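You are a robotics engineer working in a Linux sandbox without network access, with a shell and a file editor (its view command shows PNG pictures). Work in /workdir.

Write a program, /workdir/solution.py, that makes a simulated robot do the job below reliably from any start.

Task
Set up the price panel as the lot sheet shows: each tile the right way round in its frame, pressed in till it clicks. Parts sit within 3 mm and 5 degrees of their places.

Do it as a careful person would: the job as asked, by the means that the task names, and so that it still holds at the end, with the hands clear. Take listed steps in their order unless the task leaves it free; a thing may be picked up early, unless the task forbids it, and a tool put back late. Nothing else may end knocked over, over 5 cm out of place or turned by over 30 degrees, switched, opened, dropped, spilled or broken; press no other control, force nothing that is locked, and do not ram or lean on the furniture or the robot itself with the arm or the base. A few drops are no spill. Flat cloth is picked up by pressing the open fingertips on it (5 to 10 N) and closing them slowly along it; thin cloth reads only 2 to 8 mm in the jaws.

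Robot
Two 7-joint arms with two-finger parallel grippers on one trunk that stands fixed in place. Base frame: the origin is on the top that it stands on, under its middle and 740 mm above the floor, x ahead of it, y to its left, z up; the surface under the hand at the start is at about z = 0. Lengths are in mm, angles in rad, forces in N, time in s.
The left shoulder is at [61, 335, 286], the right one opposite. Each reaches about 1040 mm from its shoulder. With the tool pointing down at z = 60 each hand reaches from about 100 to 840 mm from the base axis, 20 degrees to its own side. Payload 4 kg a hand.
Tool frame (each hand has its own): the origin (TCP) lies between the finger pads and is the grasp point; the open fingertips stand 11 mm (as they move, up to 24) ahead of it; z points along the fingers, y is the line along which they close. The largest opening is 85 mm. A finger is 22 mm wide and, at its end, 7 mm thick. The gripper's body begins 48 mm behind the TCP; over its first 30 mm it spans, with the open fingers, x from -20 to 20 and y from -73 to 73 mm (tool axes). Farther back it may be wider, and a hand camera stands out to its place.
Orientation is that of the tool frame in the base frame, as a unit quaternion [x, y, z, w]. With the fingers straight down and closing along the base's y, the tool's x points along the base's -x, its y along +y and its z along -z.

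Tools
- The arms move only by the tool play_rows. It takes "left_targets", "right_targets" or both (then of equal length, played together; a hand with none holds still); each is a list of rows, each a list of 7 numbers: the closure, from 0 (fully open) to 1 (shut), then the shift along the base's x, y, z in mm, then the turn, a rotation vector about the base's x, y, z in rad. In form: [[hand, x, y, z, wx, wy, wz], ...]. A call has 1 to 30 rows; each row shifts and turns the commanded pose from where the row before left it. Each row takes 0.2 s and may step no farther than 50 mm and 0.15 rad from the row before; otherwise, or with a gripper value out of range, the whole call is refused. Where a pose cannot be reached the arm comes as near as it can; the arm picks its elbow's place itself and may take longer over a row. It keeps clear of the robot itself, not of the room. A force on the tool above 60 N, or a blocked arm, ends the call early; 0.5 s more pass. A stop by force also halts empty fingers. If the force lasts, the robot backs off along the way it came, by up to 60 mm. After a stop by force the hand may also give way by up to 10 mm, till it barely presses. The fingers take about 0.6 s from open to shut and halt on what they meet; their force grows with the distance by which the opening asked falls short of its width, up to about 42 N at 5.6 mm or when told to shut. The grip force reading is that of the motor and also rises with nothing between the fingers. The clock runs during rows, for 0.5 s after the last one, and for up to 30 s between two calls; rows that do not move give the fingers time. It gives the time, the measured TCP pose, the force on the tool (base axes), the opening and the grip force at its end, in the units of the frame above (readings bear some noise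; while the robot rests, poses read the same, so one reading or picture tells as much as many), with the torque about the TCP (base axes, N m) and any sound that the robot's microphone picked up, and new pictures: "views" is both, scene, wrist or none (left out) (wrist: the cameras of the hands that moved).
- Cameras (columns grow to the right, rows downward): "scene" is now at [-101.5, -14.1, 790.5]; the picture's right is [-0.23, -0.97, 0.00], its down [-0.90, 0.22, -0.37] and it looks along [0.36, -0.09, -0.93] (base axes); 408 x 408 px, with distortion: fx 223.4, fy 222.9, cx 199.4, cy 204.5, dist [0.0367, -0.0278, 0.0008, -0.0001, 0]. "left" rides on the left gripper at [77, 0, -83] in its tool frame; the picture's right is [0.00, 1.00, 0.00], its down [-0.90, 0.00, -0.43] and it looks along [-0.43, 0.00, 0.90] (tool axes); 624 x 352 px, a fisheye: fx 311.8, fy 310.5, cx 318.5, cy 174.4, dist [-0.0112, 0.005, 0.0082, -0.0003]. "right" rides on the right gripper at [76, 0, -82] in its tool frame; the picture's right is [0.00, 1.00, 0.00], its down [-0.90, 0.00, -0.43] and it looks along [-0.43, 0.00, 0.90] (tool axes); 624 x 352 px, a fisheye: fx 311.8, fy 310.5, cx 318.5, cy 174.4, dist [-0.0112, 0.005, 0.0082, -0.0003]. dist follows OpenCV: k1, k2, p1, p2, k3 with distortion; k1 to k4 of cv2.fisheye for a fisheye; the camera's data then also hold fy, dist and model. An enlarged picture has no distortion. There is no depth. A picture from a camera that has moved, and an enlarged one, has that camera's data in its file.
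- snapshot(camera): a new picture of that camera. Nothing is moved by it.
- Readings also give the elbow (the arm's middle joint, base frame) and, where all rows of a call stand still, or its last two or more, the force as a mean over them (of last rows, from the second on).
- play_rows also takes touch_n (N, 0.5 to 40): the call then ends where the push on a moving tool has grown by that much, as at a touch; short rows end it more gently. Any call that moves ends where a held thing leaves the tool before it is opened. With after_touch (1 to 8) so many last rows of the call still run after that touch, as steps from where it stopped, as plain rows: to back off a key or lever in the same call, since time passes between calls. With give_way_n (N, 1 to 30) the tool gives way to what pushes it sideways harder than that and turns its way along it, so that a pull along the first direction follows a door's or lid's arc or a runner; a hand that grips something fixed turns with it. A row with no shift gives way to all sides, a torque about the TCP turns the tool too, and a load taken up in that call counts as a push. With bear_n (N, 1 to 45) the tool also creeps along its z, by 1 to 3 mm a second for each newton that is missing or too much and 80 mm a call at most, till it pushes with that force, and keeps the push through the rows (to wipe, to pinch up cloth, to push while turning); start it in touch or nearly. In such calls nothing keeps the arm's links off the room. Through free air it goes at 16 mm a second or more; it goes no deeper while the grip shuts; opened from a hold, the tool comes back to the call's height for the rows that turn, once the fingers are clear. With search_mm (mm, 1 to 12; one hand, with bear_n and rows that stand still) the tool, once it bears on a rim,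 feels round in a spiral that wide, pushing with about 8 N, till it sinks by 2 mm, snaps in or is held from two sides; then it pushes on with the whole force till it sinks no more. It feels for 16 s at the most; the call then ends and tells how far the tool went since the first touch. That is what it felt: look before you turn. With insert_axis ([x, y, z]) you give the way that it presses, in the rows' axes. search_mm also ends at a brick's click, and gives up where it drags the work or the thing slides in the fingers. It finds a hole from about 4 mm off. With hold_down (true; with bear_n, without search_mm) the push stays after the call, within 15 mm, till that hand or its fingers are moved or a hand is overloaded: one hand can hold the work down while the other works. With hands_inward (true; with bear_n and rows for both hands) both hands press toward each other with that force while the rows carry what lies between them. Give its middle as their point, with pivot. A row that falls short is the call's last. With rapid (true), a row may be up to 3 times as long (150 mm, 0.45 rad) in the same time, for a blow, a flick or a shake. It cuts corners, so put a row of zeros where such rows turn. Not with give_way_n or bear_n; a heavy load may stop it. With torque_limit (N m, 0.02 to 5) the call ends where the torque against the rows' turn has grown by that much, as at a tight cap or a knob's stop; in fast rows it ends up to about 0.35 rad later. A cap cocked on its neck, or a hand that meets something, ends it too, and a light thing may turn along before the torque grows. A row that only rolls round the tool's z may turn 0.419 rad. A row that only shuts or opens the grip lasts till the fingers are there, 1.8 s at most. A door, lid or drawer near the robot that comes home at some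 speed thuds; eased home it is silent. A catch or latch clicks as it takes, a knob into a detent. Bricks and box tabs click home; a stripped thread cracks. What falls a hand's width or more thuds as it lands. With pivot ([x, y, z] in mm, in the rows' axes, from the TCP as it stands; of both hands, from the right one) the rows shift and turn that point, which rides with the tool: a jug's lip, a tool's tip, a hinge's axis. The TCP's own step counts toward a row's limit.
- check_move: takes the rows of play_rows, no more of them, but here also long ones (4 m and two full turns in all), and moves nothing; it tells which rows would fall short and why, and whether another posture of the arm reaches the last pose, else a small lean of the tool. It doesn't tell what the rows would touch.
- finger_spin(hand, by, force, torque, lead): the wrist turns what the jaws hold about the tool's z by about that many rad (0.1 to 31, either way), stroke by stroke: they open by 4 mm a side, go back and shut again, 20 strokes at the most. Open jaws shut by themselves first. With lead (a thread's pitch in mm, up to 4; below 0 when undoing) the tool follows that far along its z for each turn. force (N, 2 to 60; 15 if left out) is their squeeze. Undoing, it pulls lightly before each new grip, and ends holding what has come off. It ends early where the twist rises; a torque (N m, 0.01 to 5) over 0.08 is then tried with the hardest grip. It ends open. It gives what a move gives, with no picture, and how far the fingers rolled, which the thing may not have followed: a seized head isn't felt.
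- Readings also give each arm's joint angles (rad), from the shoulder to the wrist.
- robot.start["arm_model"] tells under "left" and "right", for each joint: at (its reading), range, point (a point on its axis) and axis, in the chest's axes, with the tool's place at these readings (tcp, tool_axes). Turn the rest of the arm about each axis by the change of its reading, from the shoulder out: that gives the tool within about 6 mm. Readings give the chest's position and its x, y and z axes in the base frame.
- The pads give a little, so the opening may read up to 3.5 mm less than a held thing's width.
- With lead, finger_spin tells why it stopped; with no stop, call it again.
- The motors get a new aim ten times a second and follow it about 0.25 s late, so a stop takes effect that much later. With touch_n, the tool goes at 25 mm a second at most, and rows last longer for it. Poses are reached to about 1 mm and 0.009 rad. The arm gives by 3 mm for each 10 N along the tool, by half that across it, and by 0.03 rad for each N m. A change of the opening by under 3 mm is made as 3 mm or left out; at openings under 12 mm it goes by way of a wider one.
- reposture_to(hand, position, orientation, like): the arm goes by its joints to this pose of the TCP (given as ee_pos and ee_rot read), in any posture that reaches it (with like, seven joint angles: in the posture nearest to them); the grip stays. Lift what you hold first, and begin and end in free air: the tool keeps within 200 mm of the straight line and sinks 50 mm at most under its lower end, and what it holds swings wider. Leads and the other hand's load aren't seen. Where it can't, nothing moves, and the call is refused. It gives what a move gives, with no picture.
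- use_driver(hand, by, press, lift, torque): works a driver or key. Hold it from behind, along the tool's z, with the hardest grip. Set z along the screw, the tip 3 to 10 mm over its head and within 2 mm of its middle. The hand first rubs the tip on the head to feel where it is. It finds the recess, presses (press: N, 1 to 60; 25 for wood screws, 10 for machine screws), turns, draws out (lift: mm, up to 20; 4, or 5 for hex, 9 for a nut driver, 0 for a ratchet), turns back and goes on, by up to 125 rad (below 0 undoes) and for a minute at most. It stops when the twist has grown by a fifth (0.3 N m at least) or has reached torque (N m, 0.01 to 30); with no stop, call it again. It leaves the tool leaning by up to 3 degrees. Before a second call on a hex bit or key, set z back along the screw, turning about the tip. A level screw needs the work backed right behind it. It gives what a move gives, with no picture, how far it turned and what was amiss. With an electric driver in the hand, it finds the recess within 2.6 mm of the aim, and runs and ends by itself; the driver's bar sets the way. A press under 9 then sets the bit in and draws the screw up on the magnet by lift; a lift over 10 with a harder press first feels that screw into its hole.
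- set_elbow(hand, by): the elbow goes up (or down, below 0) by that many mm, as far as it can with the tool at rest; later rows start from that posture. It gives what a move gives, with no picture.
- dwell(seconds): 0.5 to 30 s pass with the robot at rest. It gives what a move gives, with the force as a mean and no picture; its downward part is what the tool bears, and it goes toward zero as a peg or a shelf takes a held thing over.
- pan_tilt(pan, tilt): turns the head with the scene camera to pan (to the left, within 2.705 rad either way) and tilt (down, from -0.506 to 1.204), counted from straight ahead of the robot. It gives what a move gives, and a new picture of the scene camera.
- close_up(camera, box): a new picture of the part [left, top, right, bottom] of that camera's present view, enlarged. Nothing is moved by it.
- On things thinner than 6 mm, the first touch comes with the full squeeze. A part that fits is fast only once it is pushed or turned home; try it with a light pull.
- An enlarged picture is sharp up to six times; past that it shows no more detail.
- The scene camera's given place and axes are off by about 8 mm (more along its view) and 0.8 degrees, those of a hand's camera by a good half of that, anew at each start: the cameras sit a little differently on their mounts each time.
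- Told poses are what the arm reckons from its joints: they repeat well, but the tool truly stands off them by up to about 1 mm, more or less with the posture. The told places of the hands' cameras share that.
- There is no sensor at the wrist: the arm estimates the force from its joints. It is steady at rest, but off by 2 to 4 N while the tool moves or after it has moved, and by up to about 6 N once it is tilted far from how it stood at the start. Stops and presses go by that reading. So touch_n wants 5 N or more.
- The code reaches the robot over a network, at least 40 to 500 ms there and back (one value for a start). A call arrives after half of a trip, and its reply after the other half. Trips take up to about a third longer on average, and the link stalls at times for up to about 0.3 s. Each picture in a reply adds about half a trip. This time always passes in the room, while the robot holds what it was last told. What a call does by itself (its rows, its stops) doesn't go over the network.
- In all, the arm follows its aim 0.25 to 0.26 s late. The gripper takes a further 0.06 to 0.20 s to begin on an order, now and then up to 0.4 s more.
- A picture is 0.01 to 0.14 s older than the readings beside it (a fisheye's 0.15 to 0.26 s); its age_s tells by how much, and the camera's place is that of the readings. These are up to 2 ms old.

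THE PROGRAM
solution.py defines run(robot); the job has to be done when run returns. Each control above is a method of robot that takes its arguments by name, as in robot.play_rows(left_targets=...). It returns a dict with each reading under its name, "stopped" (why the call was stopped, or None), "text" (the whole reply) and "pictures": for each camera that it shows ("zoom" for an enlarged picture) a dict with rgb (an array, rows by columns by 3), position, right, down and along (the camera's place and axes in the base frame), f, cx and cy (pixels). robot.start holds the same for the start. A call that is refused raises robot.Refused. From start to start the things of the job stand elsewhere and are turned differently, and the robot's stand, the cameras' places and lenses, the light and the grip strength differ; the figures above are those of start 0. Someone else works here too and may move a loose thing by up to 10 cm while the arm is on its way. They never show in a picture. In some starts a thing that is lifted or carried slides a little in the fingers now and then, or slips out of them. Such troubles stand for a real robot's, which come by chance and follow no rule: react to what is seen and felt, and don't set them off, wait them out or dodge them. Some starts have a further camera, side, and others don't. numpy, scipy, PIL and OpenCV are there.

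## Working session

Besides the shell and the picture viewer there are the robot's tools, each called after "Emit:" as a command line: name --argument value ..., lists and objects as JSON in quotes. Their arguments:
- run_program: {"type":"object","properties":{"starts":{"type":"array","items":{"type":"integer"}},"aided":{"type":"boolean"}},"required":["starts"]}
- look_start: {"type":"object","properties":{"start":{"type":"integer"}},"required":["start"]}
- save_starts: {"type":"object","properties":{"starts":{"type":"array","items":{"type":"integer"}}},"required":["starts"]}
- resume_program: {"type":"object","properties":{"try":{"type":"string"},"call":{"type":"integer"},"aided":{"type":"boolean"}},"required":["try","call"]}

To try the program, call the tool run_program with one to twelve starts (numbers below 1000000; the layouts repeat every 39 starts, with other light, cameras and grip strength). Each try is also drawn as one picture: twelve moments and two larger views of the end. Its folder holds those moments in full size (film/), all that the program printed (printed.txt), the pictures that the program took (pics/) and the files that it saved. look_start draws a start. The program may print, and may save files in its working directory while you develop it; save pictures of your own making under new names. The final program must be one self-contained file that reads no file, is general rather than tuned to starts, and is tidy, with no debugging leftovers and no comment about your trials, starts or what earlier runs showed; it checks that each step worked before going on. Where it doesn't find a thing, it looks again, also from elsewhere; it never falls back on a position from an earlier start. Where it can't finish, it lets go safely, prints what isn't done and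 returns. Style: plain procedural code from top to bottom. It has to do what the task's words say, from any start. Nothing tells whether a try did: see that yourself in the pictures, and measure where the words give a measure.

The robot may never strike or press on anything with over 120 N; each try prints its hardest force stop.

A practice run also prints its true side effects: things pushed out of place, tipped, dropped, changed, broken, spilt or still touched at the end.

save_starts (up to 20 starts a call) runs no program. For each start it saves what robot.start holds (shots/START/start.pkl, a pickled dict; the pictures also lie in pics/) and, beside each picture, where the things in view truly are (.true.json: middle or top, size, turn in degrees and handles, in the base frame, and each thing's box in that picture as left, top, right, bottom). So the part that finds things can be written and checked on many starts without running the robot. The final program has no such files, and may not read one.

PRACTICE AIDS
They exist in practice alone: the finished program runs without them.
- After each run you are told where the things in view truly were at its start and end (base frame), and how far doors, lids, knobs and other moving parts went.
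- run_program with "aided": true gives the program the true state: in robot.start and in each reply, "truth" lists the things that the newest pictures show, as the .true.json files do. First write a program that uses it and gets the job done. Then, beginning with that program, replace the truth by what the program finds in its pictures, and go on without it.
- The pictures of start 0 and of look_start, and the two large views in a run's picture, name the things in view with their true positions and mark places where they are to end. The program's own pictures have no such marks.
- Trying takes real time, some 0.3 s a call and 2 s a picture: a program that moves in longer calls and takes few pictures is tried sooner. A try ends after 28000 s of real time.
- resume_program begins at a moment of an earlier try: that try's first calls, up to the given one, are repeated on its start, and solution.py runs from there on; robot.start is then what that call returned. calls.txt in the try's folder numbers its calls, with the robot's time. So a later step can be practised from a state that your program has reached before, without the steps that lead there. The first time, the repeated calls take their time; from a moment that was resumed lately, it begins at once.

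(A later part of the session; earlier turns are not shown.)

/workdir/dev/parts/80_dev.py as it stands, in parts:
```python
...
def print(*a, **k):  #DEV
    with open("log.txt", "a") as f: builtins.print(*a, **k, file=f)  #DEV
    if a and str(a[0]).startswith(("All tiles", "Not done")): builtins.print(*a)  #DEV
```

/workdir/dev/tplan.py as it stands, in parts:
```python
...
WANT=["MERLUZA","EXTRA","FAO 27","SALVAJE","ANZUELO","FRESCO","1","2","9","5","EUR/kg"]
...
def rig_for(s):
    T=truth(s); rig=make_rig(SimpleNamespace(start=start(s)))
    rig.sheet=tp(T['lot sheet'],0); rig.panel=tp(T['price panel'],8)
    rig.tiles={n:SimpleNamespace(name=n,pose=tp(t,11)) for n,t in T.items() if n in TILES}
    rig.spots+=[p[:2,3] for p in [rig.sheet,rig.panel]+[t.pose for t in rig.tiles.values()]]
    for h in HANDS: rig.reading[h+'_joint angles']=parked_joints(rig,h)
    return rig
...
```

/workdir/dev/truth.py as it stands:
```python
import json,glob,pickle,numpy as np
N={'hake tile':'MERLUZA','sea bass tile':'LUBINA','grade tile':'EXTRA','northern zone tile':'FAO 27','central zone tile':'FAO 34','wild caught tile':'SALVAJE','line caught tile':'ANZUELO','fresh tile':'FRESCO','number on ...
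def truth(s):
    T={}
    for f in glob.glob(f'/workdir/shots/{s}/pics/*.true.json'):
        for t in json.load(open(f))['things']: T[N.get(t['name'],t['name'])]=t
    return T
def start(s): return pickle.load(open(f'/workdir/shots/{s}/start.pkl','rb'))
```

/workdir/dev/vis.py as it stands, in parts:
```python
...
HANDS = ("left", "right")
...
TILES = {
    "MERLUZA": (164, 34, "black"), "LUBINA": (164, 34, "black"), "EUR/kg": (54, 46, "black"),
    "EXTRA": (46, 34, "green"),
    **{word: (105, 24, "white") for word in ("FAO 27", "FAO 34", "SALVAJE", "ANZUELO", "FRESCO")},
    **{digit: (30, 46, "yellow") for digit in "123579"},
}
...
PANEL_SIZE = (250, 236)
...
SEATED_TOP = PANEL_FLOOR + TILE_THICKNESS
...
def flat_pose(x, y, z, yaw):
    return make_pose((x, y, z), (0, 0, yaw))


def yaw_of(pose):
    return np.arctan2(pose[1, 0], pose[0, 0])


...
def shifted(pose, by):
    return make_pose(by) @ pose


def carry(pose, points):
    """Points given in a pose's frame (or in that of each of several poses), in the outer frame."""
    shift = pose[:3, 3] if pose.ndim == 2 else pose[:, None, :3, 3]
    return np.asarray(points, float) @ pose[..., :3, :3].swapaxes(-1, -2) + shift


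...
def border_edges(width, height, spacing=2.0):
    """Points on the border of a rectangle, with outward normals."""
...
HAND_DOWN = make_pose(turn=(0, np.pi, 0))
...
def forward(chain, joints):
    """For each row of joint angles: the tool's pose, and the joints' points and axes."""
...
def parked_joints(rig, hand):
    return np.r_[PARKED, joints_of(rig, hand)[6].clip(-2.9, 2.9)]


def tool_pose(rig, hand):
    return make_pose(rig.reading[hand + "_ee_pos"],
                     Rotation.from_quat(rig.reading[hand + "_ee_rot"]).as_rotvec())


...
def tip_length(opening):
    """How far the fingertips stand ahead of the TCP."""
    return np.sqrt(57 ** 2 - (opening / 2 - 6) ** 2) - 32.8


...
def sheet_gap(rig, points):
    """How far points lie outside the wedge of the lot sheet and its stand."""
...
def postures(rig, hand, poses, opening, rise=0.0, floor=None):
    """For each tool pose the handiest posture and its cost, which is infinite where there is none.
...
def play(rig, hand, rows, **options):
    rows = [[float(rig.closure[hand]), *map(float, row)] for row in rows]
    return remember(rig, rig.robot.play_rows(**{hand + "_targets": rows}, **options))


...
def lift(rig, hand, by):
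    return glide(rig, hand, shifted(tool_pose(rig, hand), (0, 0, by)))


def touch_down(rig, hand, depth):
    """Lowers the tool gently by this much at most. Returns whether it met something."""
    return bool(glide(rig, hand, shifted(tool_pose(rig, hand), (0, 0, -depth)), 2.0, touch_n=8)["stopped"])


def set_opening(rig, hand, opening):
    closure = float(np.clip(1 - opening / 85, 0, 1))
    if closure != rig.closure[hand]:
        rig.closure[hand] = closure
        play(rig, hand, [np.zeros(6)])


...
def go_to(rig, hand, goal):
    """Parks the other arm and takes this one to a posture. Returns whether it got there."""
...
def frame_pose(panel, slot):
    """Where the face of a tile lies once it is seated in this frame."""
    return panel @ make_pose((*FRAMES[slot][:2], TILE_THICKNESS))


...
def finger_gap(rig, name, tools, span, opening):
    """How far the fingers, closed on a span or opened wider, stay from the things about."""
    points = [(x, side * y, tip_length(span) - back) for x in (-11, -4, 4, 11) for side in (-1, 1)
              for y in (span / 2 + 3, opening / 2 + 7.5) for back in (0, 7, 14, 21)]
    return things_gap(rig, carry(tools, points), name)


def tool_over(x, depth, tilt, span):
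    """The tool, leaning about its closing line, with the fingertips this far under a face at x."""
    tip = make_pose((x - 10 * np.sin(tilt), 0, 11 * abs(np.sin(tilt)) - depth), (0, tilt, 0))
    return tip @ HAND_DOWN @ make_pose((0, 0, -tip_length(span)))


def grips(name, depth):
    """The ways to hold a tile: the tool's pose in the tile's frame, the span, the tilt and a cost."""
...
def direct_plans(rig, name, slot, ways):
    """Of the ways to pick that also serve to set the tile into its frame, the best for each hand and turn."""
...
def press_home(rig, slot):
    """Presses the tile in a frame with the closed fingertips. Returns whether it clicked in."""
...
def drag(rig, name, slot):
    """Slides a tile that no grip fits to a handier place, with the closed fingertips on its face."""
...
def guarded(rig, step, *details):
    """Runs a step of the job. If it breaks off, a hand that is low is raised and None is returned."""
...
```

View /workdir/runs/020_start67/film.png

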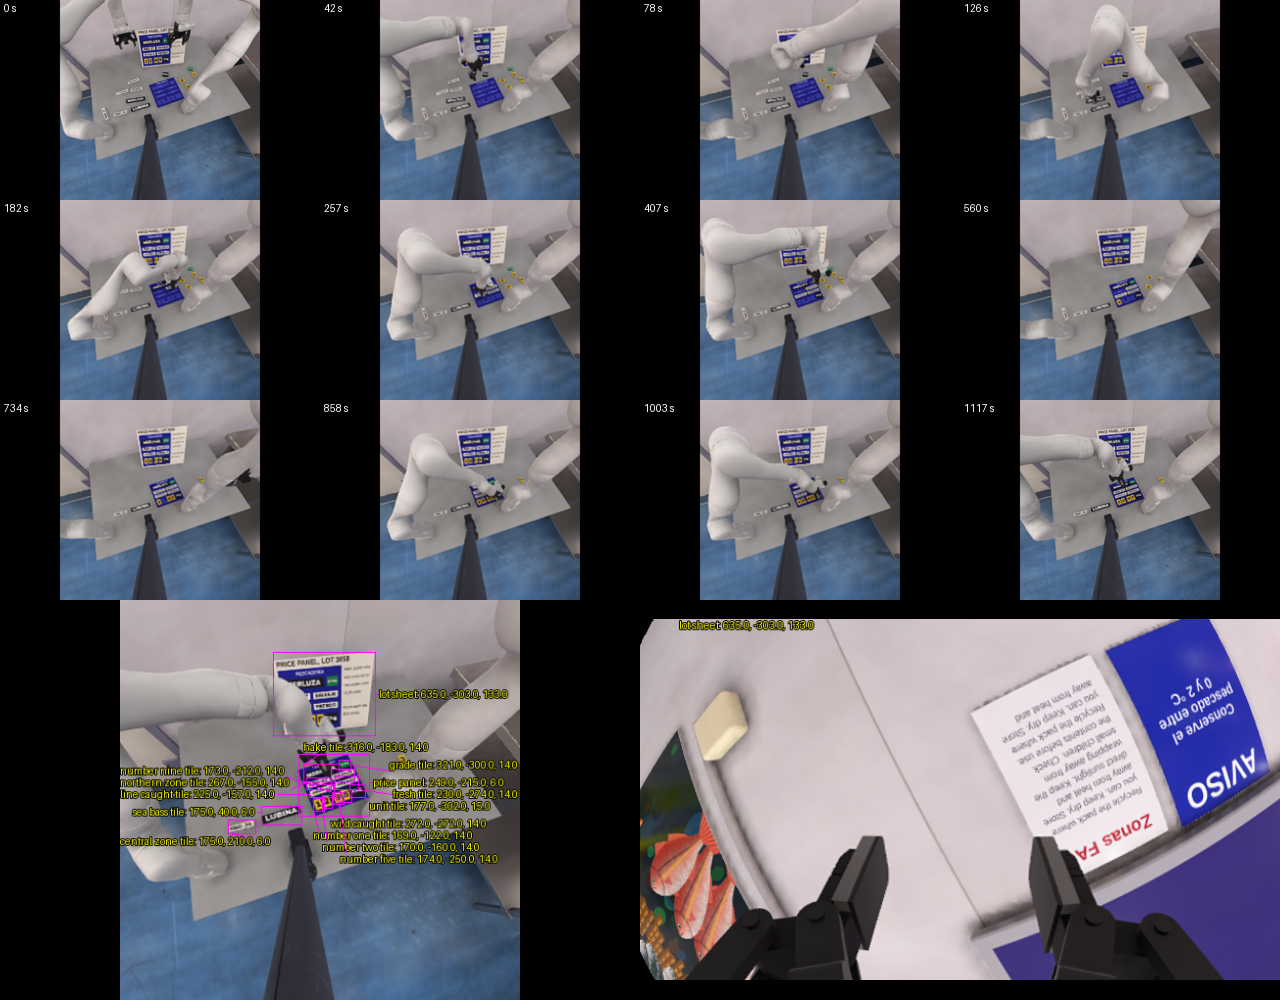

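```bash
cd /workdir && cat dev/tplan.py; cat dev/mc.py; cat dev/build.sh; grep -n "def press_home" -A28 dev/parts/60_job*
```

```text
import sys,time; sys.path.insert(0,'dev')
from truth import *
from vis import *
WANT=["MERLUZA","EXTRA","FAO 27","SALVAJE","ANZUELO","FRESCO","1","2","9","5","EUR/kg"]
def tp(t,z): return flat_pose(*t['centre'][:2],z,np.radians(t['yaw']))
def rig_for(s):
    T=truth(s); rig=make_rig(SimpleNamespace(start=start(s)))
    rig.sheet=tp(T['lot sheet'],0); rig.panel=tp(T['price panel'],8)
    rig.tiles={n:SimpleNamespace(name=n,pose=tp(t,11)) for n,t in T.items() if n in TILES}
    rig.spots+=[p[:2,3] for p in [rig.sheet,rig.panel]+[t.pose for t in rig.tiles.values()]]
    for h in HANDS: rig.reading[h+'_joint angles']=parked_joints(rig,h)
    return rig
if __name__=='__main__':
  for s in map(int,sys.argv[1:]):
    rig=rig_for(s); out=[]; t0=time.time()
    order=sorted([k for k,n in enumerate(WANT) if n in rig.tiles],key=lambda k:np.linalg.norm(rig.tiles[WANT[k]].pose[:2,3]-rig.panel[:2,3]))
    for k in order:
        n=WANT[k]; p=plan_move(rig,n,k); xy=rig.tiles[n].pose[:2,3].astype(int).tolist()
        if p is None: out.append(f'{n}{xy}:NONE({len(ways_to_pick(rig,n,rig.tiles[n].pose))})')
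        else:
            if p.total>4 or not p.direct or p.grip.tilt: out.append(f"{n}{xy}:{p.hand[0]}{p.grip.tilt}{'' if p.direct else '>'+str(p.goal[:2,3].astype(int).tolist())}={p.total:.1f}")
            rig.active=p.hand
        del rig.tiles[n]; rig.seated[k]=n
    print(s,f'{time.time()-t0:.0f}s',*out,flush=True)
import sys,time; sys.path.insert(0,'dev')
from tplan import *
import vis, builtins
vis.print=lambda *a,**k:None
VERBOSE=[]
def solve_tile(rig,n,k):
    """offline imitation of seat_tile"""
    log=[]
    for it in range(8):
        p=plan_move(rig,n,k)
        if p is None:
            d=plan_drag(rig,n,k)
            if d is None: return False,log+['NONE']
            log.append('drag'); rig.tiles[n].pose=shifted(rig.tiles[n].pose,d.pull); continue
        h=p.hand
        for hh in HANDS: rig.reading[hh+'_joint angles']=parked_joints(rig,hh)
        rig.reading[h+'_finger_gap']=p.grip.span+10
        if plan_path(rig,h,p.joints) is None: rig.setbacks[n,h,p.grip.quarter]+=1; log.append('nopath'); continue
        tool=shifted(rig.tiles[n].pose@p.grip.pose,(0,0,32))
        j,ok=inverse(rig.chain[h],tool[None],[p.joints]); rig.reading[h+'_joint angles']=j[0]; rig.reading[h+'_finger_gap']=p.grip.span; rig.active=h
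        take_hold(rig,h,n,np.linalg.inv(p.grip.pose))
        goal=p.goal
        js,c=postures(rig,h,[goal@p.grip.pose],p.grip.span+8,CARRY_HEIGHT-goal[2,3])
        path=plan_carry(rig,h,js[0]) if c[0]<np.inf else None
        if path is None and c[0]<np.inf: log.append('high'); path=plan_path(rig,h,js[0])
        if path is None and VERBOSE:
            pp=plan_path(rig,h,js[0]) if c[0]<np.inf else None
            hi=None
            if pp: 
                w=[j[0]]+pp; T=forward(rig.chain[h],np.vstack([np.linspace(a,b,10) for a,b in zip(w,w[1:])]))[0]@rig.in_hand[h]; hi=(len(pp),T[:,2,3].max().round(),np.arccos(T[:,2,2].min()).round(2))
            print('  ',h,p.grip.quarter,p.grip.tilt,round(p.total,1),not p.direct and p.goal[:2,3].round(),'ok',ok[0],'cost',c[0].round(1),'room',clearance(rig,h,j,p.grip.span,parked_joints(rig,other(h)),SEATED_TOP).round(),j[0].round(1),js[0].round(1),hi)
        rig.in_hand[h],rig.load[h]=None,np.zeros((0,3))
        if path is None: rig.setbacks[n,h,p.grip.quarter]+=1; log.append('nocarry'); continue
        if p.direct: return True,log
        log.append('stage'); rig.detours[n]+=1; rig.tiles[n].pose=p.goal
    return False,log+['gave up']
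import pickle,os
for s in map(int,sys.argv[2:] if __name__=='__main__' else []):
    r=np.random.default_rng(s+1000*int(sys.argv[1])); out=[]; t0=time.time(); cnt=0
    for k,n in enumerate(WANT):
        rig=rig_for(s)
        if n not in rig.tiles: continue
        base=rig.tiles[n].pose
        feet=np.array([(0,0),(60,330),(60,-330)])
        if np.linalg.norm(base[:2,3]-feet,axis=1).min()>260 and np.linalg.norm(base[:2,3])<640 and sheet_gap(rig,base[:3,3])>170: continue
        for tr in range(100):
            a=r.uniform(0,7); d=r.uniform(40,100); pose=shifted(base,(d*np.cos(a),d*np.sin(a),0))@flat_pose(0,0,0,r.uniform(-.3,.3))
            fp=footprint(n,pose)
            if things_gap(rig,fp,n)>10 and sheet_gap(rig,fp).min()>15 and np.linalg.norm(fp[:,None,:2]-feet,axis=2).min()>62: break
        else: continue
        rig.tiles[n].pose=pose; rig.spots.append(pose[:2,3]); cnt+=1
        ok,log=solve_tile(rig,n,k)
        if not ok or 'nocarry' in log or 'high' in log or 'nopath' in log: pickle.dump((s,k,n,pose),open(f'dev/hard/{s}_{k}_{sys.argv[1]}.pkl','wb'))
        if not ok or [l for l in log if l!='stage']: out.append(f"{'' if ok else 'FAIL '}{n}{pose[:2,3].astype(int).tolist()}:{','.join(log)}")
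    print(s,cnt,f'{time.time()-t0:.0f}s',*out,sep=' | ',flush=True)
#!/bin/bash
# usage: [FINAL=1] build.sh out part...   (joins parts with two blank lines; FINAL strips #DEV lines)
cd /workdir; out=$1; shift
python3 - "$out" "$@" <<'P'
import sys,os
s='\n\n\n'.join(open(f).read().strip('\n') for f in sys.argv[2:])+'\n'
if os.environ.get('FINAL'):
    s=''.join(l for l in s.splitlines(True) if not l.rstrip().endswith('#DEV')).replace('Refused as refusal:','Refused:')
    import re; s=re.sub(r'\n{4,}','\n\n\n',s)
open(sys.argv[1],'w').write(s)
P
146:def press_home(rig, slot):
147-    """Presses the tile in a frame with the closed fingertips. Returns whether it clicked in."""
148-    x, y, _ = frame_pose(rig.panel, slot)[:3, 3]
149-    choices = []
150-    for hand in HANDS:
151-        yaws = yaw_of(tool_pose(rig, hand) @ HAND_DOWN) + np.arange(12) * np.pi / 6
152-        tools = [flat_pose(x, y, SEATED_TOP + tip_length(0), yaw) @ HAND_DOWN for yaw in yaws]
153-        joints, costs = postures(rig, hand, tools, 0, 16)
154-        choices.append((costs.min() + 2 * (hand != rig.active), hand, joints[costs.argmin()]))
155-    cost, hand, joints = min(choices, key=lambda choice: choice[0])
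156-    set_opening(rig, hand, 0)
157-    if cost == np.inf or not go_to(rig, hand, joints):
158-        return False
159-    if touch_down(rig, hand, 25) and tool_pose(rig, hand)[2, 3] - tip_length(0) < SEATED_TOP + 6:
160-        print(f"  top {tool_pose(rig, hand)[2, 3] - tip_length(0):.1f}", end="")  #DEV
161-        for force in (30, 45):
162-            if not rig.clicked:
163-                play(rig, hand, [np.zeros(6)] * 9, bear_n=force)
164-                print(f"  bear {force}: top {tool_pose(rig, hand)[2, 3] - tip_length(0):.1f} F {rig.reading[hand + '_ft_force']}")  #DEV
165-        if not rig.clicked:
166-            play(rig, hand, [(0, 0, -0.6, 0, 0, 0)] * 5 + [np.zeros(6)] * 2)
167-            print(f"  push: top {tool_pose(rig, hand)[2, 3] - tip_length(0):.1f} F {rig.reading[hand + '_ft_force']}")  #DEV
168-    else: print("  no touch")  #DEV
169-    lift(rig, hand, 35)
170-    return rig.clicked
171-
172-
173-def drag(rig, name, slot):
174-    """Slides a tile that no grip fits to a handier place, with the closed fingertips on its face."""
```

```bash
cd /workdir && dev/build.sh dev/vis.py dev/parts/[0-9]* && sed -i '/^import builtins/,+3d' dev/vis.py && cat > dev/tpress.py <<'E'
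import sys; sys.path.insert(0,'dev')
from tplan import *
np.set_printoptions(precision=1,suppress=True,linewidth=200)
for s in range(39):
    rig=rig_for(s); out=[]
    for k in range(11):
        x,y,_=frame_pose(rig.panel,k)[:3,3]
        worst=0; 
        for off in (0,0.17,0.35):
            c=min(postures(rig,h,[flat_pose(x,y,SEATED_TOP+tip_length(0),yaw)@HAND_DOWN for yaw in off+np.arange(12)*np.pi/6],0,16)[1].min() for h in HANDS)
            worst=max(worst,c)
        if worst>1.9: out.append(f'{WANT[k]}({x:.0f},{y:.0f}):{worst:.1f}')
    print(s,*out,flush=True)
E
python dev/tpress.py | awk 'NF>1'; nproc
```

```text
28 EUR/kg(178,-303):inf
2
```

```bash
cd /workdir && cp solution.py dev/solution_final_v1.py && python - <<'E'
import glob
f=glob.glob('dev/parts/60_job*')[0]; s=open(f).read()
a=s.index('def press_home'); b=s.index('def drag(')
s=s[:a]+'''def press_home(rig, slot):
    """Presses the tile in a frame with the closed fingertips. Returns whether it clicked in."""
    plan = plan_press(rig, slot)
    if plan is None:
        return False
    hand = plan.hand
    print(f"  press {hand} lean {np.arccos(-forward(rig.chain[hand], plan.joints)[0][0, 2, 2].clip(-1, 1)):.2f}", end="")  #DEV
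    set_opening(rig, hand, 0)
    if not go_to(rig, hand, plan.joints):
        return False
    if touch_down(rig, hand, 25) and tool_pose(rig, hand)[2, 3] < plan.height + 6:
        print(f"  top {tool_pose(rig, hand)[2, 3] - plan.height + SEATED_TOP:.1f}", end="")  #DEV
        for force in (30, 45):
            if not rig.clicked:
                play(rig, hand, [np.zeros(6)] * 9, bear_n=force)
                print(f"  bear {force}: top {tool_pose(rig, hand)[2, 3] - plan.height + SEATED_TOP:.1f} F {rig.reading[hand + '_ft_force']} clicked {rig.clicked}")  #DEV
        if not rig.clicked:
            play(rig, hand, [(0, 0, -0.6, 0, 0, 0)] * 5 + [np.zeros(6)] * 2)
            print(f"  push: top {tool_pose(rig, hand)[2, 3] - plan.height + SEATED_TOP:.1f} F {rig.reading[hand + '_ft_force']}")  #DEV
    else: print("  no touch")  #DEV
    lift(rig, hand, 35)
    return rig.clicked


'''+s[b:]
open(f,'w').write(s)
f=glob.glob('dev/parts/50_plan*')[0]; s=open(f).read()
a=s.index('def plan_drag')
s=s[:a]+'''def plan_press(rig, slot):
    """How the closed fingertips can press on the middle of a frame, as upright as may be, or None."""
    middle, plans = frame_pose(rig.panel, slot)[:3, 3], []
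    for tilts in ([0], [0.12, -0.12], [0.25, -0.25], [0.4, -0.4]):
        for hand in HANDS:
            yaws = yaw_of(tool_pose(rig, hand) @ HAND_DOWN) + np.arange(12) * np.pi / 6
            # Leaning fingertips touch with one edge, so it is that edge that goes on the middle.
            tools = [flat_pose(*middle, yaw) @ tool_over(-9 * np.sign(tilt), 0, tilt, 0)
                     for yaw in yaws for tilt in tilts]
            joints, costs = postures(rig, hand, tools, 0, 16)
            plans += [SimpleNamespace(hand=hand, joints=joints[k], height=tool[2, 3],
                                      cost=costs[k] + 2 * (hand != rig.active))
                      for k, tool in enumerate(tools) if costs[k] < np.inf]
        if plans:
            break
    return min(plans, key=lambda plan: plan.cost, default=None)


'''+s[a:]
open(f,'w').write(s)
E
dev/build.sh dev/vis.py dev/parts/[0-9]* && sed -i '/^import builtins/,+3d' dev/vis.py && cat > dev/mcpanel.py <<'E'
import sys; sys.path.insert(0,'dev')
from tplan import *
import vis
vis.print=lambda *a,**k:None
def settable(rig,n,k):
    """any grip that can set the tile into its frame"""
    frame=frame_pose(rig.panel,k); best=np.inf
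    for span in set(TILES[n][:2]):
        gs=[g for g in grips(n,7.7) if g.span==span and -0.3<g.tilt<0.8]
        if not gs: continue
        for tl in (0,0.25,0.5,0.75):
            g2=[g for g in gs if abs(g.tilt)==tl]
            tools=frame@np.array([g.pose for g in g2])
            ok=finger_gap(rig,n,shifted(tools,(0,0,1.5)),span,span+8)>2
            if ok.any() and min(postures(rig,h,tools[ok],span+8,24)[1].min() for h in HANDS)<np.inf: best=min(best,tl); break
    return best
r=np.random.default_rng(int(sys.argv[1])); feet=np.array([(0,0,0),(61,335,0),(61,-335,0)]); done=0
while done<int(sys.argv[2]):
    s=int(r.integers(39)); rig=rig_for(s); rig.tiles={}
    rig.panel=shifted(rig.panel,(*r.uniform(-70,70,2),0))@flat_pose(0,0,0,r.integers(4)*np.pi/2+r.normal(0,.15))
    loc=carry(np.linalg.inv(rig.panel),feet)[:,:2]; gap=np.linalg.norm(np.maximum(np.abs(loc)-np.divide(PANEL_SIZE,2),0),axis=1).min()
    sg=sheet_gap(rig,carry(rig.panel,border_edges(*PANEL_SIZE)[0])).min()
    if gap<65 or sg<15 or (gap>150 and sg>60): continue
    done+=1; out=[]
    for k,n in enumerate(WANT):
        rig.seated={j:m for j,m in enumerate(WANT) if j!=k}
        p=plan_press(rig,k); lean=np.inf if p is None else np.arccos(-forward(rig.chain[p.hand],p.joints)[0][0,2,2].clip(-1,1))
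        st=settable(rig,n,k)
        if lean>0.05 or st>0: out.append(f'{n}{frame_pose(rig.panel,k)[:2,3].astype(int).tolist()} press {lean:.2f} set {st}')
    if out: print(s,f'gap {gap:.0f} sheet {sg:.0f}',*out,sep=' | ',flush=True)
E
python - <<'E'
import sys; sys.path.insert(0,'dev')
from tplan import *
rig=rig_for(28); p=plan_press(rig,10); print(p.hand,p.cost,p.height,forward(rig.chain[p.hand],p.joints)[0][0].round(2))
feet=np.array([(0,0,0),(61,335,0),(61,-335,0)]); G=[]
for s in range(39):
    rig=rig_for(s); loc=carry(np.linalg.inv(rig.panel),feet)[:,:2]
    G.append((np.linalg.norm(np.maximum(np.abs(loc)-np.divide(PANEL_SIZE,2),0),axis=1).round().min(), sheet_gap(rig,carry(rig.panel,border_edges(*PANEL_SIZE)[0])).min().round()))
print(np.sort(np.array(G),0)[:8].T)
E
(OMP_NUM_THREADS=1 timeout 500 python dev/mcpanel.py 1 60 > /tmp/mp1.txt &  OMP_NUM_THREADS=1 timeout 500 python dev/mcpanel.py 2 60 > /tmp/mp2.txt; wait); cat /tmp/mp1.txt /tmp/mp2.txt | cut -c1-230
```

```text
left 3.938971518021635 44.02841143384889 [[   0.99    0.     -0.12  170.16]
 [  -0.     -1.     -0.   -302.86]
 [  -0.12    0.     -0.99   60.03]
 [   0.      0.      0.      1.  ]]
[[ 76.  78.  88.  97.  99. 107. 108. 121.]
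 [ 29.  32.  47.  60.  68.  69.  70.  76.]]
30 | gap 112 sheet 119 | EXTRA[162, -2] press 0.00 set 0.25
14 | gap 102 sheet 131 | 2[146, 32] press 0.00 set 0.25 | 9[143, -19] press 0.00 set inf | 5[140, -57] press 0.00 set 0.25
9 | gap 121 sheet 78 | 5[160, -27] press 0.00 set 0.25
0 | gap 86 sheet 127 | EUR/kg[187, -314] press 0.00 set 0.5
22 | gap 83 sheet 170 | 1[159, -47] press 0.00 set 0.25 | EUR/kg[98, -217] press 0.12 set 0
14 | gap 94 sheet 157 | 1[134, -21] press 0.00 set inf | 2[126, -58] press 0.00 set 0.5
7 | gap 119 sheet 181 | 1[161, 14] press 0.00 set 0.25 | 2[160, -23] press 0.00 set 0.25
9 | gap 86 sheet 127 | 2[128, 29] press 0.00 set inf | 9[128, -22] press 0.00 set inf | 5[128, -60] press 0.00 set 0.25
32 | gap 67 sheet 237 | EXTRA[111, 56] press 0.00 set 0.25
3 | gap 108 sheet 181 | 1[147, 32] press 0.00 set 0.5 | 2[151, -5] press 0.00 set 0.75
28 | gap 77 sheet 124 | 1[170, -282] press 0.12 set 0.25
32 | gap 90 sheet 211 | 1[125, 48] press 0.00 set inf | 2[131, 10] press 0.00 set inf | 9[139, -40] press 0.00 set 0.25
9 | gap 122 sheet 88 | 5[163, -18] press 0.00 set 0.25
0 | gap 72 sheet 128 | EXTRA[166, -307] press 0.25 set 0.25
```

```bash
cd /workdir && cat > dev/mcreal.py <<'E'
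import sys; sys.path.insert(0,'dev')
src=open('dev/mcpanel.py').read(); exec(src[:src.index('r=np.random')])
r=np.random.default_rng(0); feet=np.array([(0,0),(61,335),(61,-335)])
for s in map(int,sys.argv[1:]):
    rig=rig_for(s); rig.tiles={}; base=rig.panel; out=[]
    for k,n in enumerate(WANT):
        xy=frame_pose(base,k)[:2,3]
        if np.linalg.norm(xy-feet,axis=1).min()>190 and sheet_gap(rig,frame_pose(base,k)[:3,3])>130: continue
        rig.seated={j:m for j,m in enumerate(WANT) if j!=k}; res=[]
        for d in [(0,0),(-5,0),(5,0),(0,5),(0,-5),(-10,0)]:
            rig.panel=shifted(base,(*d,0)); res.append(settable(rig,n,k))
        if max(res)>0: out.append(f'{n}{xy.astype(int).tolist()} {res}')
    if out: print(s,*out,sep=' | ',flush=True)
E
(OMP_NUM_THREADS=1 python dev/mcreal.py $(seq 0 19) > /tmp/mp1.txt &  OMP_NUM_THREADS=1 python dev/mcreal.py $(seq 20 38) > /tmp/mp2.txt; wait); cat /tmp/mp1.txt /tmp/mp2.txt | cut -c1-260
```

```text
15 | 1[132, -18] [inf, inf, 0.75, inf, 0.75, inf] | 2[137, -56] [0, 0.25, 0, 0.25, 0, 0.25]
27 | EUR/kg[136, -4] [0.25, 0.25, 0, 0.25, 0.25, 0.25]
28 | EUR/kg[177, -302] [0.25, 0.5, 0.25, 0.25, 0.5, 0.5]
```

```bash
cd /workdir && python - <<'E'
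import glob
f=glob.glob('dev/parts/60_job*')[0]; s=open(f).read()
print(s[s.index('# ---------------------------------------------------------------- the job'):])
E
grep -n "7\.7" dev/parts/[0-8]*
```

```text
# ---------------------------------------------------------------- the job

def seat_easiest(rig, wanted, waiting):
    """Strikes the frame whose tile is the handiest off the waiting list, and seats that tile."""
    def effort(slot):
        name = wanted[slot]
        ways = ways_to_pick(rig, name, rig.tiles[name].pose) if is_known(rig, name) else []
        plans = direct_plans(rig, name, slot, ways)
        return plans[0].total if plans else np.inf

    slot = min(waiting, key=effort)
    waiting.remove(slot)
    seat_tile(rig, wanted[slot], slot)


def check_panel(rig):
    """Looks whether each tile that was pressed in sits in its frame, and strikes off the others."""
    doubtful, earlier = dict(rig.seated), []
    for _ in range(3):
        view = doubtful and look_at(rig, rig.panel, 300, earlier)
        if not view or not sees_panel(rig, view):
            continue
        for slot, name in list(doubtful.items()):
            frame = frame_pose(rig.panel, slot)
            tile = fit_tile(view, name, frame)
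            print(f"   {name}:", tile and (round(tile.score, 2), pose_step(frame, tile.pose)[0][:2].round(1).tolist()), end="")  #DEV
            if tile and tile.sure and tile.name == name and np.linalg.norm((tile.pose - frame)[:3, 3]) < 2.5:
                del doubtful[slot]
        print()  #DEV
    for slot, name in doubtful.items():
        del rig.seated[slot]
        lose_track(rig, name, frame_pose(rig.panel, slot))


def survey(rig):
    """Finds the panel, the sheet and the tiles. Returns the tile that is wanted in each frame."""
    if not find_panel_and_sheet(rig):
        print("The panel or the lot sheet was not found.")
        return {}
    views = []
    for hand in HANDS:
        taken = calibrate(rig, hand)
        if taken is None:
            print(f"The {hand} camera could not be calibrated on the panel.")
            return {}
        views += taken
    wanted = read_sheet(rig)
    print("The sheet shows:", ", ".join(wanted[slot] for slot in sorted(wanted)))
    search_table(rig, wanted.values(), views)
    print("panel", true_error(rig, "price panel", rig.panel), "sheet", true_error(rig, "lot sheet", rig.sheet))  #DEV
    for name, tile in rig.tiles.items(): print("  ", name, tile.pose[:2, 3].round(), round(tile.score, 2), tile.sure, true_error(rig, name, tile.pose))  #DEV
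    if ONLY: wanted = {s: n for s, n in wanted.items() if n in ONLY}  #DEV
    return wanted


def guarded(rig, step, *details):
    """Runs a step of the job. If it breaks off, a hand that is low is raised and None is returned."""
    try:
        return step(rig, *details)
    except (rig.robot.Refused, ArithmeticError, LookupError, ValueError, cv2.error) as fault:
        print(f"A step broke off: {fault!r}")
        import traceback; print(traceback.format_exc())  #DEV
    for hand in HANDS:
        if tool_pose(rig, hand)[2, 3] < 70:
            lift(rig, hand, 50)
    return None


def run(robot):
    rig = make_rig(robot)
    wanted = guarded(rig, survey) or {}
    for _ in range(3):
        waiting = [slot for slot in wanted if slot not in rig.seated]
        if not waiting:
            break
        for _ in range(len(waiting)):
            guarded(rig, seat_easiest, wanted, waiting)
        guarded(rig, check_panel)
    undone = [f"{wanted[slot]} is not in its frame" if slot in wanted else f"frame {slot + 1} is not filled"
              for slot in range(len(FRAMES)) if slot not in rig.seated]
    print("Not done: " + "; ".join(undone) if undone else "All tiles are pressed into their frames.")
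    print("t", rig.reading["t"])  #DEV

dev/parts/50_plan.py:36:    ways, depths = [], [7.7] if pose[2, 3] < TILE_THICKNESS + 3 else [6.0, 4.0]
```

```bash
cd /workdir && python - <<'E'
import glob
f=glob.glob('dev/parts/50_plan*')[0]; s=open(f).read()
s=s.replace("LOOK_HEIGHT = 60.0\n","LOOK_HEIGHT = 60.0\nGRIP_DEPTH = 7.7\n").replace("[], [7.7] if","[], [GRIP_DEPTH] if")
a=s.index('def free_spots')
s=s[:a]+'''def cramped_frames(rig, wanted):
    """The frames that a hand can hardly get at once their neighbours are filled, the worst first."""
    def cost(slot, filled):
        ways = [SimpleNamespace(hand=hand, grip=grip, joints=parked_joints(rig, hand), cost=0.0)
                for hand in HANDS for grip in grips(wanted[slot], GRIP_DEPTH)]
        then = SimpleNamespace(**{**vars(rig), "seated": filled, "tiles": {}})
        plans = direct_plans(then, wanted[slot], slot, ways)
        return plans[0].total if plans else 20.0

    loss = {slot: cost(slot, set(wanted) - {slot}) - cost(slot, ()) for slot in wanted}
    print("  loss", {wanted[slot]: round(value, 1) for slot, value in loss.items() if value > 0.8})  #DEV
    return sorted((slot for slot in wanted if loss[slot] > 1.5), key=loss.get, reverse=True)


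'''+s[a:]
open(f,'w').write(s)
f=glob.glob('dev/parts/60_job*')[0]; s=open(f).read()
s=s.replace('''    wanted = guarded(rig, survey) or {}
''','''    wanted = guarded(rig, survey) or {}
    for slot in guarded(rig, cramped_frames, wanted) or []:
        guarded(rig, seat_tile, wanted[slot], slot)
''')
open(f,'w').write(s)
E
dev/build.sh dev/vis.py dev/parts/[0-9]* && sed -i '/^import builtins/,+3d' dev/vis.py && cat > dev/tcramp.py <<'E'
import sys; sys.path.insert(0,'dev')
from tplan import *
import vis, builtins
for s in map(int,sys.argv[1:]):
    out=[]; vis.print=lambda *a,**k: out.append(a[1]) if a[0]=='  loss' else None
    rig=rig_for(s); t0=time.process_time(); c=cramped_frames(rig,dict(enumerate(WANT)))
    builtins.print(s,f'{time.process_time()-t0:.1f}s',[WANT[k] for k in c],out[0],flush=True)
E
(OMP_NUM_THREADS=1 python dev/tcramp.py $(seq 0 19) > /tmp/mp1.txt &  OMP_NUM_THREADS=1 python dev/tcramp.py $(seq 20 38) > /tmp/mp2.txt; wait); cat /tmp/mp1.txt /tmp/mp2.txt | cut -c1-200
```

```text
0 2.4s [] {}
1 2.6s [] {}
2 2.5s [] {}
3 2.7s [] {}
4 2.7s [] {}
5 2.6s [] {}
6 2.6s [] {}
7 2.6s [] {}
8 2.8s [] {}
9 2.9s [] {}
10 2.6s [] {}
11 2.6s [] {}
12 2.5s [] {}
13 2.7s [] {}
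14 2.6s [] {}
15 2.7s ['1'] {'1': 18.7, '2': 0.8}
16 2.5s [] {}
17 2.9s [] {}
18 2.9s [] {}
19 2.8s [] {}
20 2.5s [] {}
21 2.3s [] {}
22 2.4s [] {}
23 2.4s [] {}
24 2.5s [] {}
25 2.3s [] {}
26 2.6s [] {}
27 2.6s [] {}
28 2.3s [] {'EUR/kg': 1.2}
29 2.7s [] {}
30 2.5s [] {}
31 2.4s [] {}
32 2.7s [] {}
33 2.7s [] {}
34 2.4s [] {}
35 2.7s [] {}
36 2.6s [] {}
37 2.6s [] {}
38 2.7s [] {}
```

```bash
cd /workdir && dev/build.sh solution.py dev/parts/[0-9]* && python -c "import ast;ast.parse(open('solution.py').read())"
```

```text
(no output)
```

Emit:
run_program --starts '[67,28,106,54,15]' --aided true

```text
start 67: the program ran to its end; ended at 620 s after 383 calls; force stops 0; side effects: none; picture: runs/021_start67/film.png
truly, at the start (base frame, mm): price panel middle [249.0, -215.0, 6.0], turned -87.0 degrees; hake tile middle [254.0, 65.0, 6.0], turned -97.0 degrees; grade tile middle [413.0, -527.0, 6.0], turned -113.0 degrees; northern zone tile middle [209.0, 331.0, 6.0], turned 12.0 degrees; wild caught tile middle [444.0, 42.0, 6.0], turned -82.0 degrees; line caught tile middle [363.0, 161.0, 6.0], turned 92.0 degrees; fresh tile middle [351.0, 36.0, 6.0], turned -93.0 degrees; number one tile middle [339.0, -532.0, 6.0], turned -103.0 degrees; number two tile middle [107.0, -498.0, 6.0], turned 41.0 degrees; number nine tile middle [315.0, -396.0, 6.0], turned 178.0 degrees; number five tile middle [233.0, -427.0, 6.0], turned -55.0 degrees; unit tile middle [426.0, -269.0, 6.0], turned 68.0 degrees; lot sheet middle [635.0, -303.0, 133.0], turned -100.0 degrees; number three tile middle [265.0, -570.0, 6.0], turned -91.0 degrees; number seven tile middle [180.0, -490.0, 6.0], turned -88.0 degrees
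truly, at the end (base frame, mm): price panel middle [249.0, -216.0, 6.0], turned -87.0 degrees; hake tile middle [315.0, -183.0, 14.0], turned -87.0 degrees; grade tile middle [321.0, -300.0, 14.0], turned -87.0 degrees; northern zone tile middle [267.0, -156.0, 14.0], turned -87.0 degrees; wild caught tile middle [273.0, -273.0, 14.0], turned -87.0 degrees; line caught tile middle [225.0, -158.0, 14.0], turned -87.0 degrees; fresh tile middle [231.0, -275.0, 14.0], turned -87.0 degrees; number one tile middle [168.0, -124.0, 14.0], turned -87.0 degrees; number two tile middle [170.0, -162.0, 14.0], turned -87.0 degrees; number nine tile middle [173.0, -214.0, 14.0], turned -87.0 degrees; number five tile middle [175.0, -252.0, 14.0], turned -87.0 degrees; unit tile middle [177.0, -303.0, 14.0], turned -87.0 degrees; sea bass tile middle [175.0, 40.0, 6.0], turned -90.0 degrees; number seven tile middle [180.0, -490.0, 6.0], turned -88.0 degrees; lot sheet middle [635.0, -303.0, 133.0], turned -100.0 degrees; central zone tile middle [175.0, 210.0, 6.0], turned -93.0 degrees
All tiles are pressed into their frames.

start 28: the program ran to its end; ended at 727 s after 399 calls; force stops 0; side effects: none; picture: runs/021_start28/film.png
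truly, at the start (base frame, mm): price panel middle [249.0, -215.0, 6.0], turned -87.0 degrees; hake tile middle [254.0, 65.0, 6.0], turned -97.0 degrees; grade tile middle [413.0, -527.0, 6.0], turned -113.0 degrees; northern zone tile middle [209.0, 331.0, 6.0], turned 12.0 degrees; wild caught tile middle [444.0, 42.0, 6.0], turned -82.0 degrees; line caught tile middle [363.0, 161.0, 6.0], turned 92.0 degrees; fresh tile middle [351.0, 36.0, 6.0], turned -93.0 degrees; number one tile middle [339.0, -532.0, 6.0], turned -103.0 degrees; number two tile middle [107.0, -498.0, 6.0], turned 41.0 degrees; number nine tile middle [315.0, -396.0, 6.0], turned 178.0 degrees; number five tile middle [233.0, -427.0, 6.0], turned -55.0 degrees; unit tile middle [426.0, -269.0, 6.0], turned 68.0 degrees; lot sheet middle [635.0, -303.0, 133.0], turned -100.0 degrees; number three tile middle [265.0, -570.0, 6.0], turned -91.0 degrees
truly, at the end (base frame, mm): price panel middle [249.0, -215.0, 6.0], turned -87.0 degrees; hake tile middle [316.0, -182.0, 14.0], turned -87.0 degrees; grade tile middle [322.0, -299.0, 14.0], turned -87.0 degrees; northern zone tile middle [267.0, -155.0, 14.0], turned -87.0 degrees; wild caught tile middle [273.0, -272.0, 14.0], turned -87.0 degrees; line caught tile middle [226.0, -157.0, 14.0], turned -88.0 degrees; fresh tile middle [231.0, -274.0, 14.0], turned -87.0 degrees; number one tile middle [169.0, -123.0, 14.0], turned -87.0 degrees; number two tile middle [171.0, -161.0, 14.0], turned -87.0 degrees; number nine tile middle [173.0, -212.0, 14.0], turned -87.0 degrees; number five tile middle [175.0, -250.0, 14.0], turned -87.0 degrees; unit tile middle [178.0, -302.0, 14.0], turned -87.0 degrees; sea bass tile middle [175.0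, 40.0, 6.0], turned -90.0 degrees; number seven tile middle [180.0, -490.0, 6.0], turned -88.0 degrees; lot sheet middle [635.0, -303.0, 133.0], turned -100.0 degrees; number three tile middle [265.0, -570.0, 6.0], turned -91.0 degrees
All tiles are pressed into their frames.

start 106: the program ran to its end; ended at 715 s after 406 calls; force stops 0; side effects: none; picture: runs/021_start106/film.png
truly, at the start (base frame, mm): price panel middle [249.0, -215.0, 6.0], turned -87.0 degrees; hake tile middle [254.0, 65.0, 6.0], turned -97.0 degrees; grade tile middle [413.0, -527.0, 6.0], turned -113.0 degrees; northern zone tile middle [209.0, 331.0, 6.0], turned 12.0 degrees; wild caught tile middle [444.0, 42.0, 6.0], turned -82.0 degrees; line caught tile middle [363.0, 161.0, 6.0], turned 92.0 degrees; fresh tile middle [351.0, 36.0, 6.0], turned -93.0 degrees; number one tile middle [339.0, -532.0, 6.0], turned -103.0 degrees; number two tile middle [107.0, -498.0, 6.0], turned 41.0 degrees; number nine tile middle [315.0, -396.0, 6.0], turned 178.0 degrees; number five tile middle [233.0, -427.0, 6.0], turned -55.0 degrees; unit tile middle [426.0, -269.0, 6.0], turned 68.0 degrees; lot sheet middle [635.0, -303.0, 133.0], turned -100.0 degrees; sea bass tile middle [175.0, 40.0, 6.0], turned -90.0 degrees; central zone tile middle [175.0, 210.0, 6.0], turned -93.0 degrees
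truly, at the end (base frame, mm): price panel middle [249.0, -215.0, 6.0], turned -87.0 degrees; hake tile middle [316.0, -183.0, 14.0], turned -87.0 degrees; grade tile middle [322.0, -300.0, 14.0], turned -87.0 degrees; northern zone tile middle [267.0, -156.0, 14.0], turned -87.0 degrees; wild caught tile middle [273.0, -273.0, 14.0], turned -87.0 degrees; line caught tile middle [225.0, -158.0, 14.0], turned -87.0 degrees; fresh tile middle [231.0, -275.0, 14.0], turned -87.0 degrees; number one tile middle [169.0, -123.0, 14.0], turned -87.0 degrees; number two tile middle [170.0, -161.0, 14.0], turned -87.0 degrees; number nine tile middle [173.0, -213.0, 14.0], turned -87.0 degrees; number five tile middle [175.0, -251.0, 14.0], turned -87.0 degrees; unit tile middle [178.0, -303.0, 14.0], turned -87.0 degrees; sea bass tile middle [175.0, 40.0, 6.0], turned -90.0 degrees; number seven tile middle [180.0, -490.0, 6.0], turned -88.0 degrees; number three tile middle [265.0, -570.0, 6.0], turned -91.0 degrees; lot sheet middle [635.0, -303.0, 133.0], turned -100.0 degrees
All tiles are pressed into their frames.

start 54: the program ran to its end; ended at 820 s after 455 calls; force stops 0; side effects: none; picture: runs/021_start54/film.png
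truly, at the start (base frame, mm): price panel middle [220.0, -105.0, 6.0], turned -83.0 degrees; hake tile middle [255.0, 137.0, 6.0], turned -96.0 degrees; grade tile middle [423.0, -367.0, 6.0], turned -145.0 degrees; northern zone tile middle [244.0, 289.0, 6.0], turned -69.0 degrees; wild caught tile middle [446.0, 54.0, 6.0], turned 131.0 degrees; line caught tile middle [386.0, 323.0, 6.0], turned 146.0 degrees; fresh tile middle [365.0, 111.0, 6.0], turned -89.0 degrees; number one tile middle [348.0, -321.0, 6.0], turned 70.0 degrees; number two tile middle [157.0, -503.0, 6.0], turned 64.0 degrees; number nine tile middle [258.0, -320.0, 6.0], turned -68.0 degrees; number five tile middle [152.0, -299.0, 6.0], turned -73.0 degrees; unit tile middle [429.0, -245.0, 6.0], turned -112.0 degrees; lot sheet middle [618.0, -203.0, 133.0], turned -93.0 degrees; sea bass tile middle [175.0, 140.0, 6.0], turned -90.0 degrees; number three tile middle [265.0, -470.0, 6.0], turned -91.0 degrees
truly, at the end (base frame, mm): price panel middle [219.0, -105.0, 6.0], turned -82.0 degrees; hake tile middle [283.0, -67.0, 14.0], turned -82.0 degrees; grade tile middle [298.0, -183.0, 14.0], turned -82.0 degrees; northern zone tile middle [232.0, -44.0, 14.0], turned -82.0 degrees; wild caught tile middle [248.0, -160.0, 14.0], turned -82.0 degrees; line caught tile middle [191.0, -50.0, 14.0], turned -82.0 degrees; fresh tile middle [206.0, -166.0, 14.0], turned -82.0 degrees; number one tile middle [131.0, -20.0, 14.0], turned -83.0 degrees; number two tile middle [136.0, -57.0, 14.0], turned -83.0 degrees; number nine tile middle [143.0, -109.0, 14.0], turned -82.0 degrees; number five tile middle [148.0, -147.0, 14.0], turned -82.0 degrees; unit tile middle [155.0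, -198.0, 14.0], turned -82.0 degrees; sea bass tile middle [175.0, 140.0, 6.0], turned -90.0 degrees; number seven tile middle [180.0, -390.0, 6.0], turned -88.0 degrees; central zone tile middle [175.0, 310.0, 6.0], turned -93.0 degrees; lot sheet middle [618.0, -203.0, 133.0], turned -93.0 degrees
All tiles are pressed into their frames.

start 15: the program ran to its end; ended at 659 s after 364 calls; force stops 0; side effects: none; picture: runs/021_start15/film.png
truly, at the start (base frame, mm): price panel middle [220.0, -105.0, 6.0], turned -83.0 degrees; hake tile middle [255.0, 137.0, 6.0], turned -96.0 degrees; grade tile middle [423.0, -367.0, 6.0], turned -145.0 degrees; northern zone tile middle [244.0, 289.0, 6.0], turned -69.0 degrees; wild caught tile middle [446.0, 54.0, 6.0], turned 131.0 degrees; line caught tile middle [386.0, 323.0, 6.0], turned 146.0 degrees; fresh tile middle [365.0, 111.0, 6.0], turned -89.0 degrees; number one tile middle [348.0, -321.0, 6.0], turned 70.0 degrees; number two tile middle [157.0, -503.0, 6.0], turned 64.0 degrees; number nine tile middle [258.0, -320.0, 6.0], turned -68.0 degrees; number five tile middle [152.0, -299.0, 6.0], turned -73.0 degrees; unit tile middle [429.0, -245.0, 6.0], turned -112.0 degrees; lot sheet middle [618.0, -203.0, 133.0], turned -93.0 degrees; number three tile middle [265.0, -470.0, 6.0], turned -91.0 degrees; sea bass tile middle [175.0, 140.0, 6.0], turned -90.0 degrees; number seven tile middle [180.0, -390.0, 6.0], turned -88.0 degrees
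truly, at the end (base frame, mm): price panel middle [221.0, -107.0, 6.0], turned -83.0 degrees; hake tile middle [285.0, -69.0, 14.0], turned -83.0 degrees; grade tile middle [299.0, -185.0, 14.0], turned -83.0 degrees; northern zone tile middle [234.0, -46.0, 14.0], turned -83.0 degrees; wild caught tile middle [249.0, -162.0, 14.0], turned -83.0 degrees; line caught tile middle [193.0, -51.0, 14.0], turned -83.0 degrees; fresh tile middle [207.0, -167.0, 14.0], turned -83.0 degrees; number one tile middle [133.0, -21.0, 14.0], turned -83.0 degrees; number two tile middle [138.0, -59.0, 14.0], turned -83.0 degrees; number nine tile middle [145.0, -110.0, 14.0], turned -83.0 degrees; number five tile middle [149.0, -148.0, 14.0], turned -82.0 degrees; unit tile middle [156.0, -199.0, 14.0], turned -83.0 degrees; sea bass tile middle [175.0, 140.0, 6.0], turned -90.0 degrees; number seven tile middle [180.0, -390.0, 6.0], turned -88.0 degrees; lot sheet middle [618.0, -203.0, 133.0], turned -93.0 degrees
All tiles are pressed into their frames.
```

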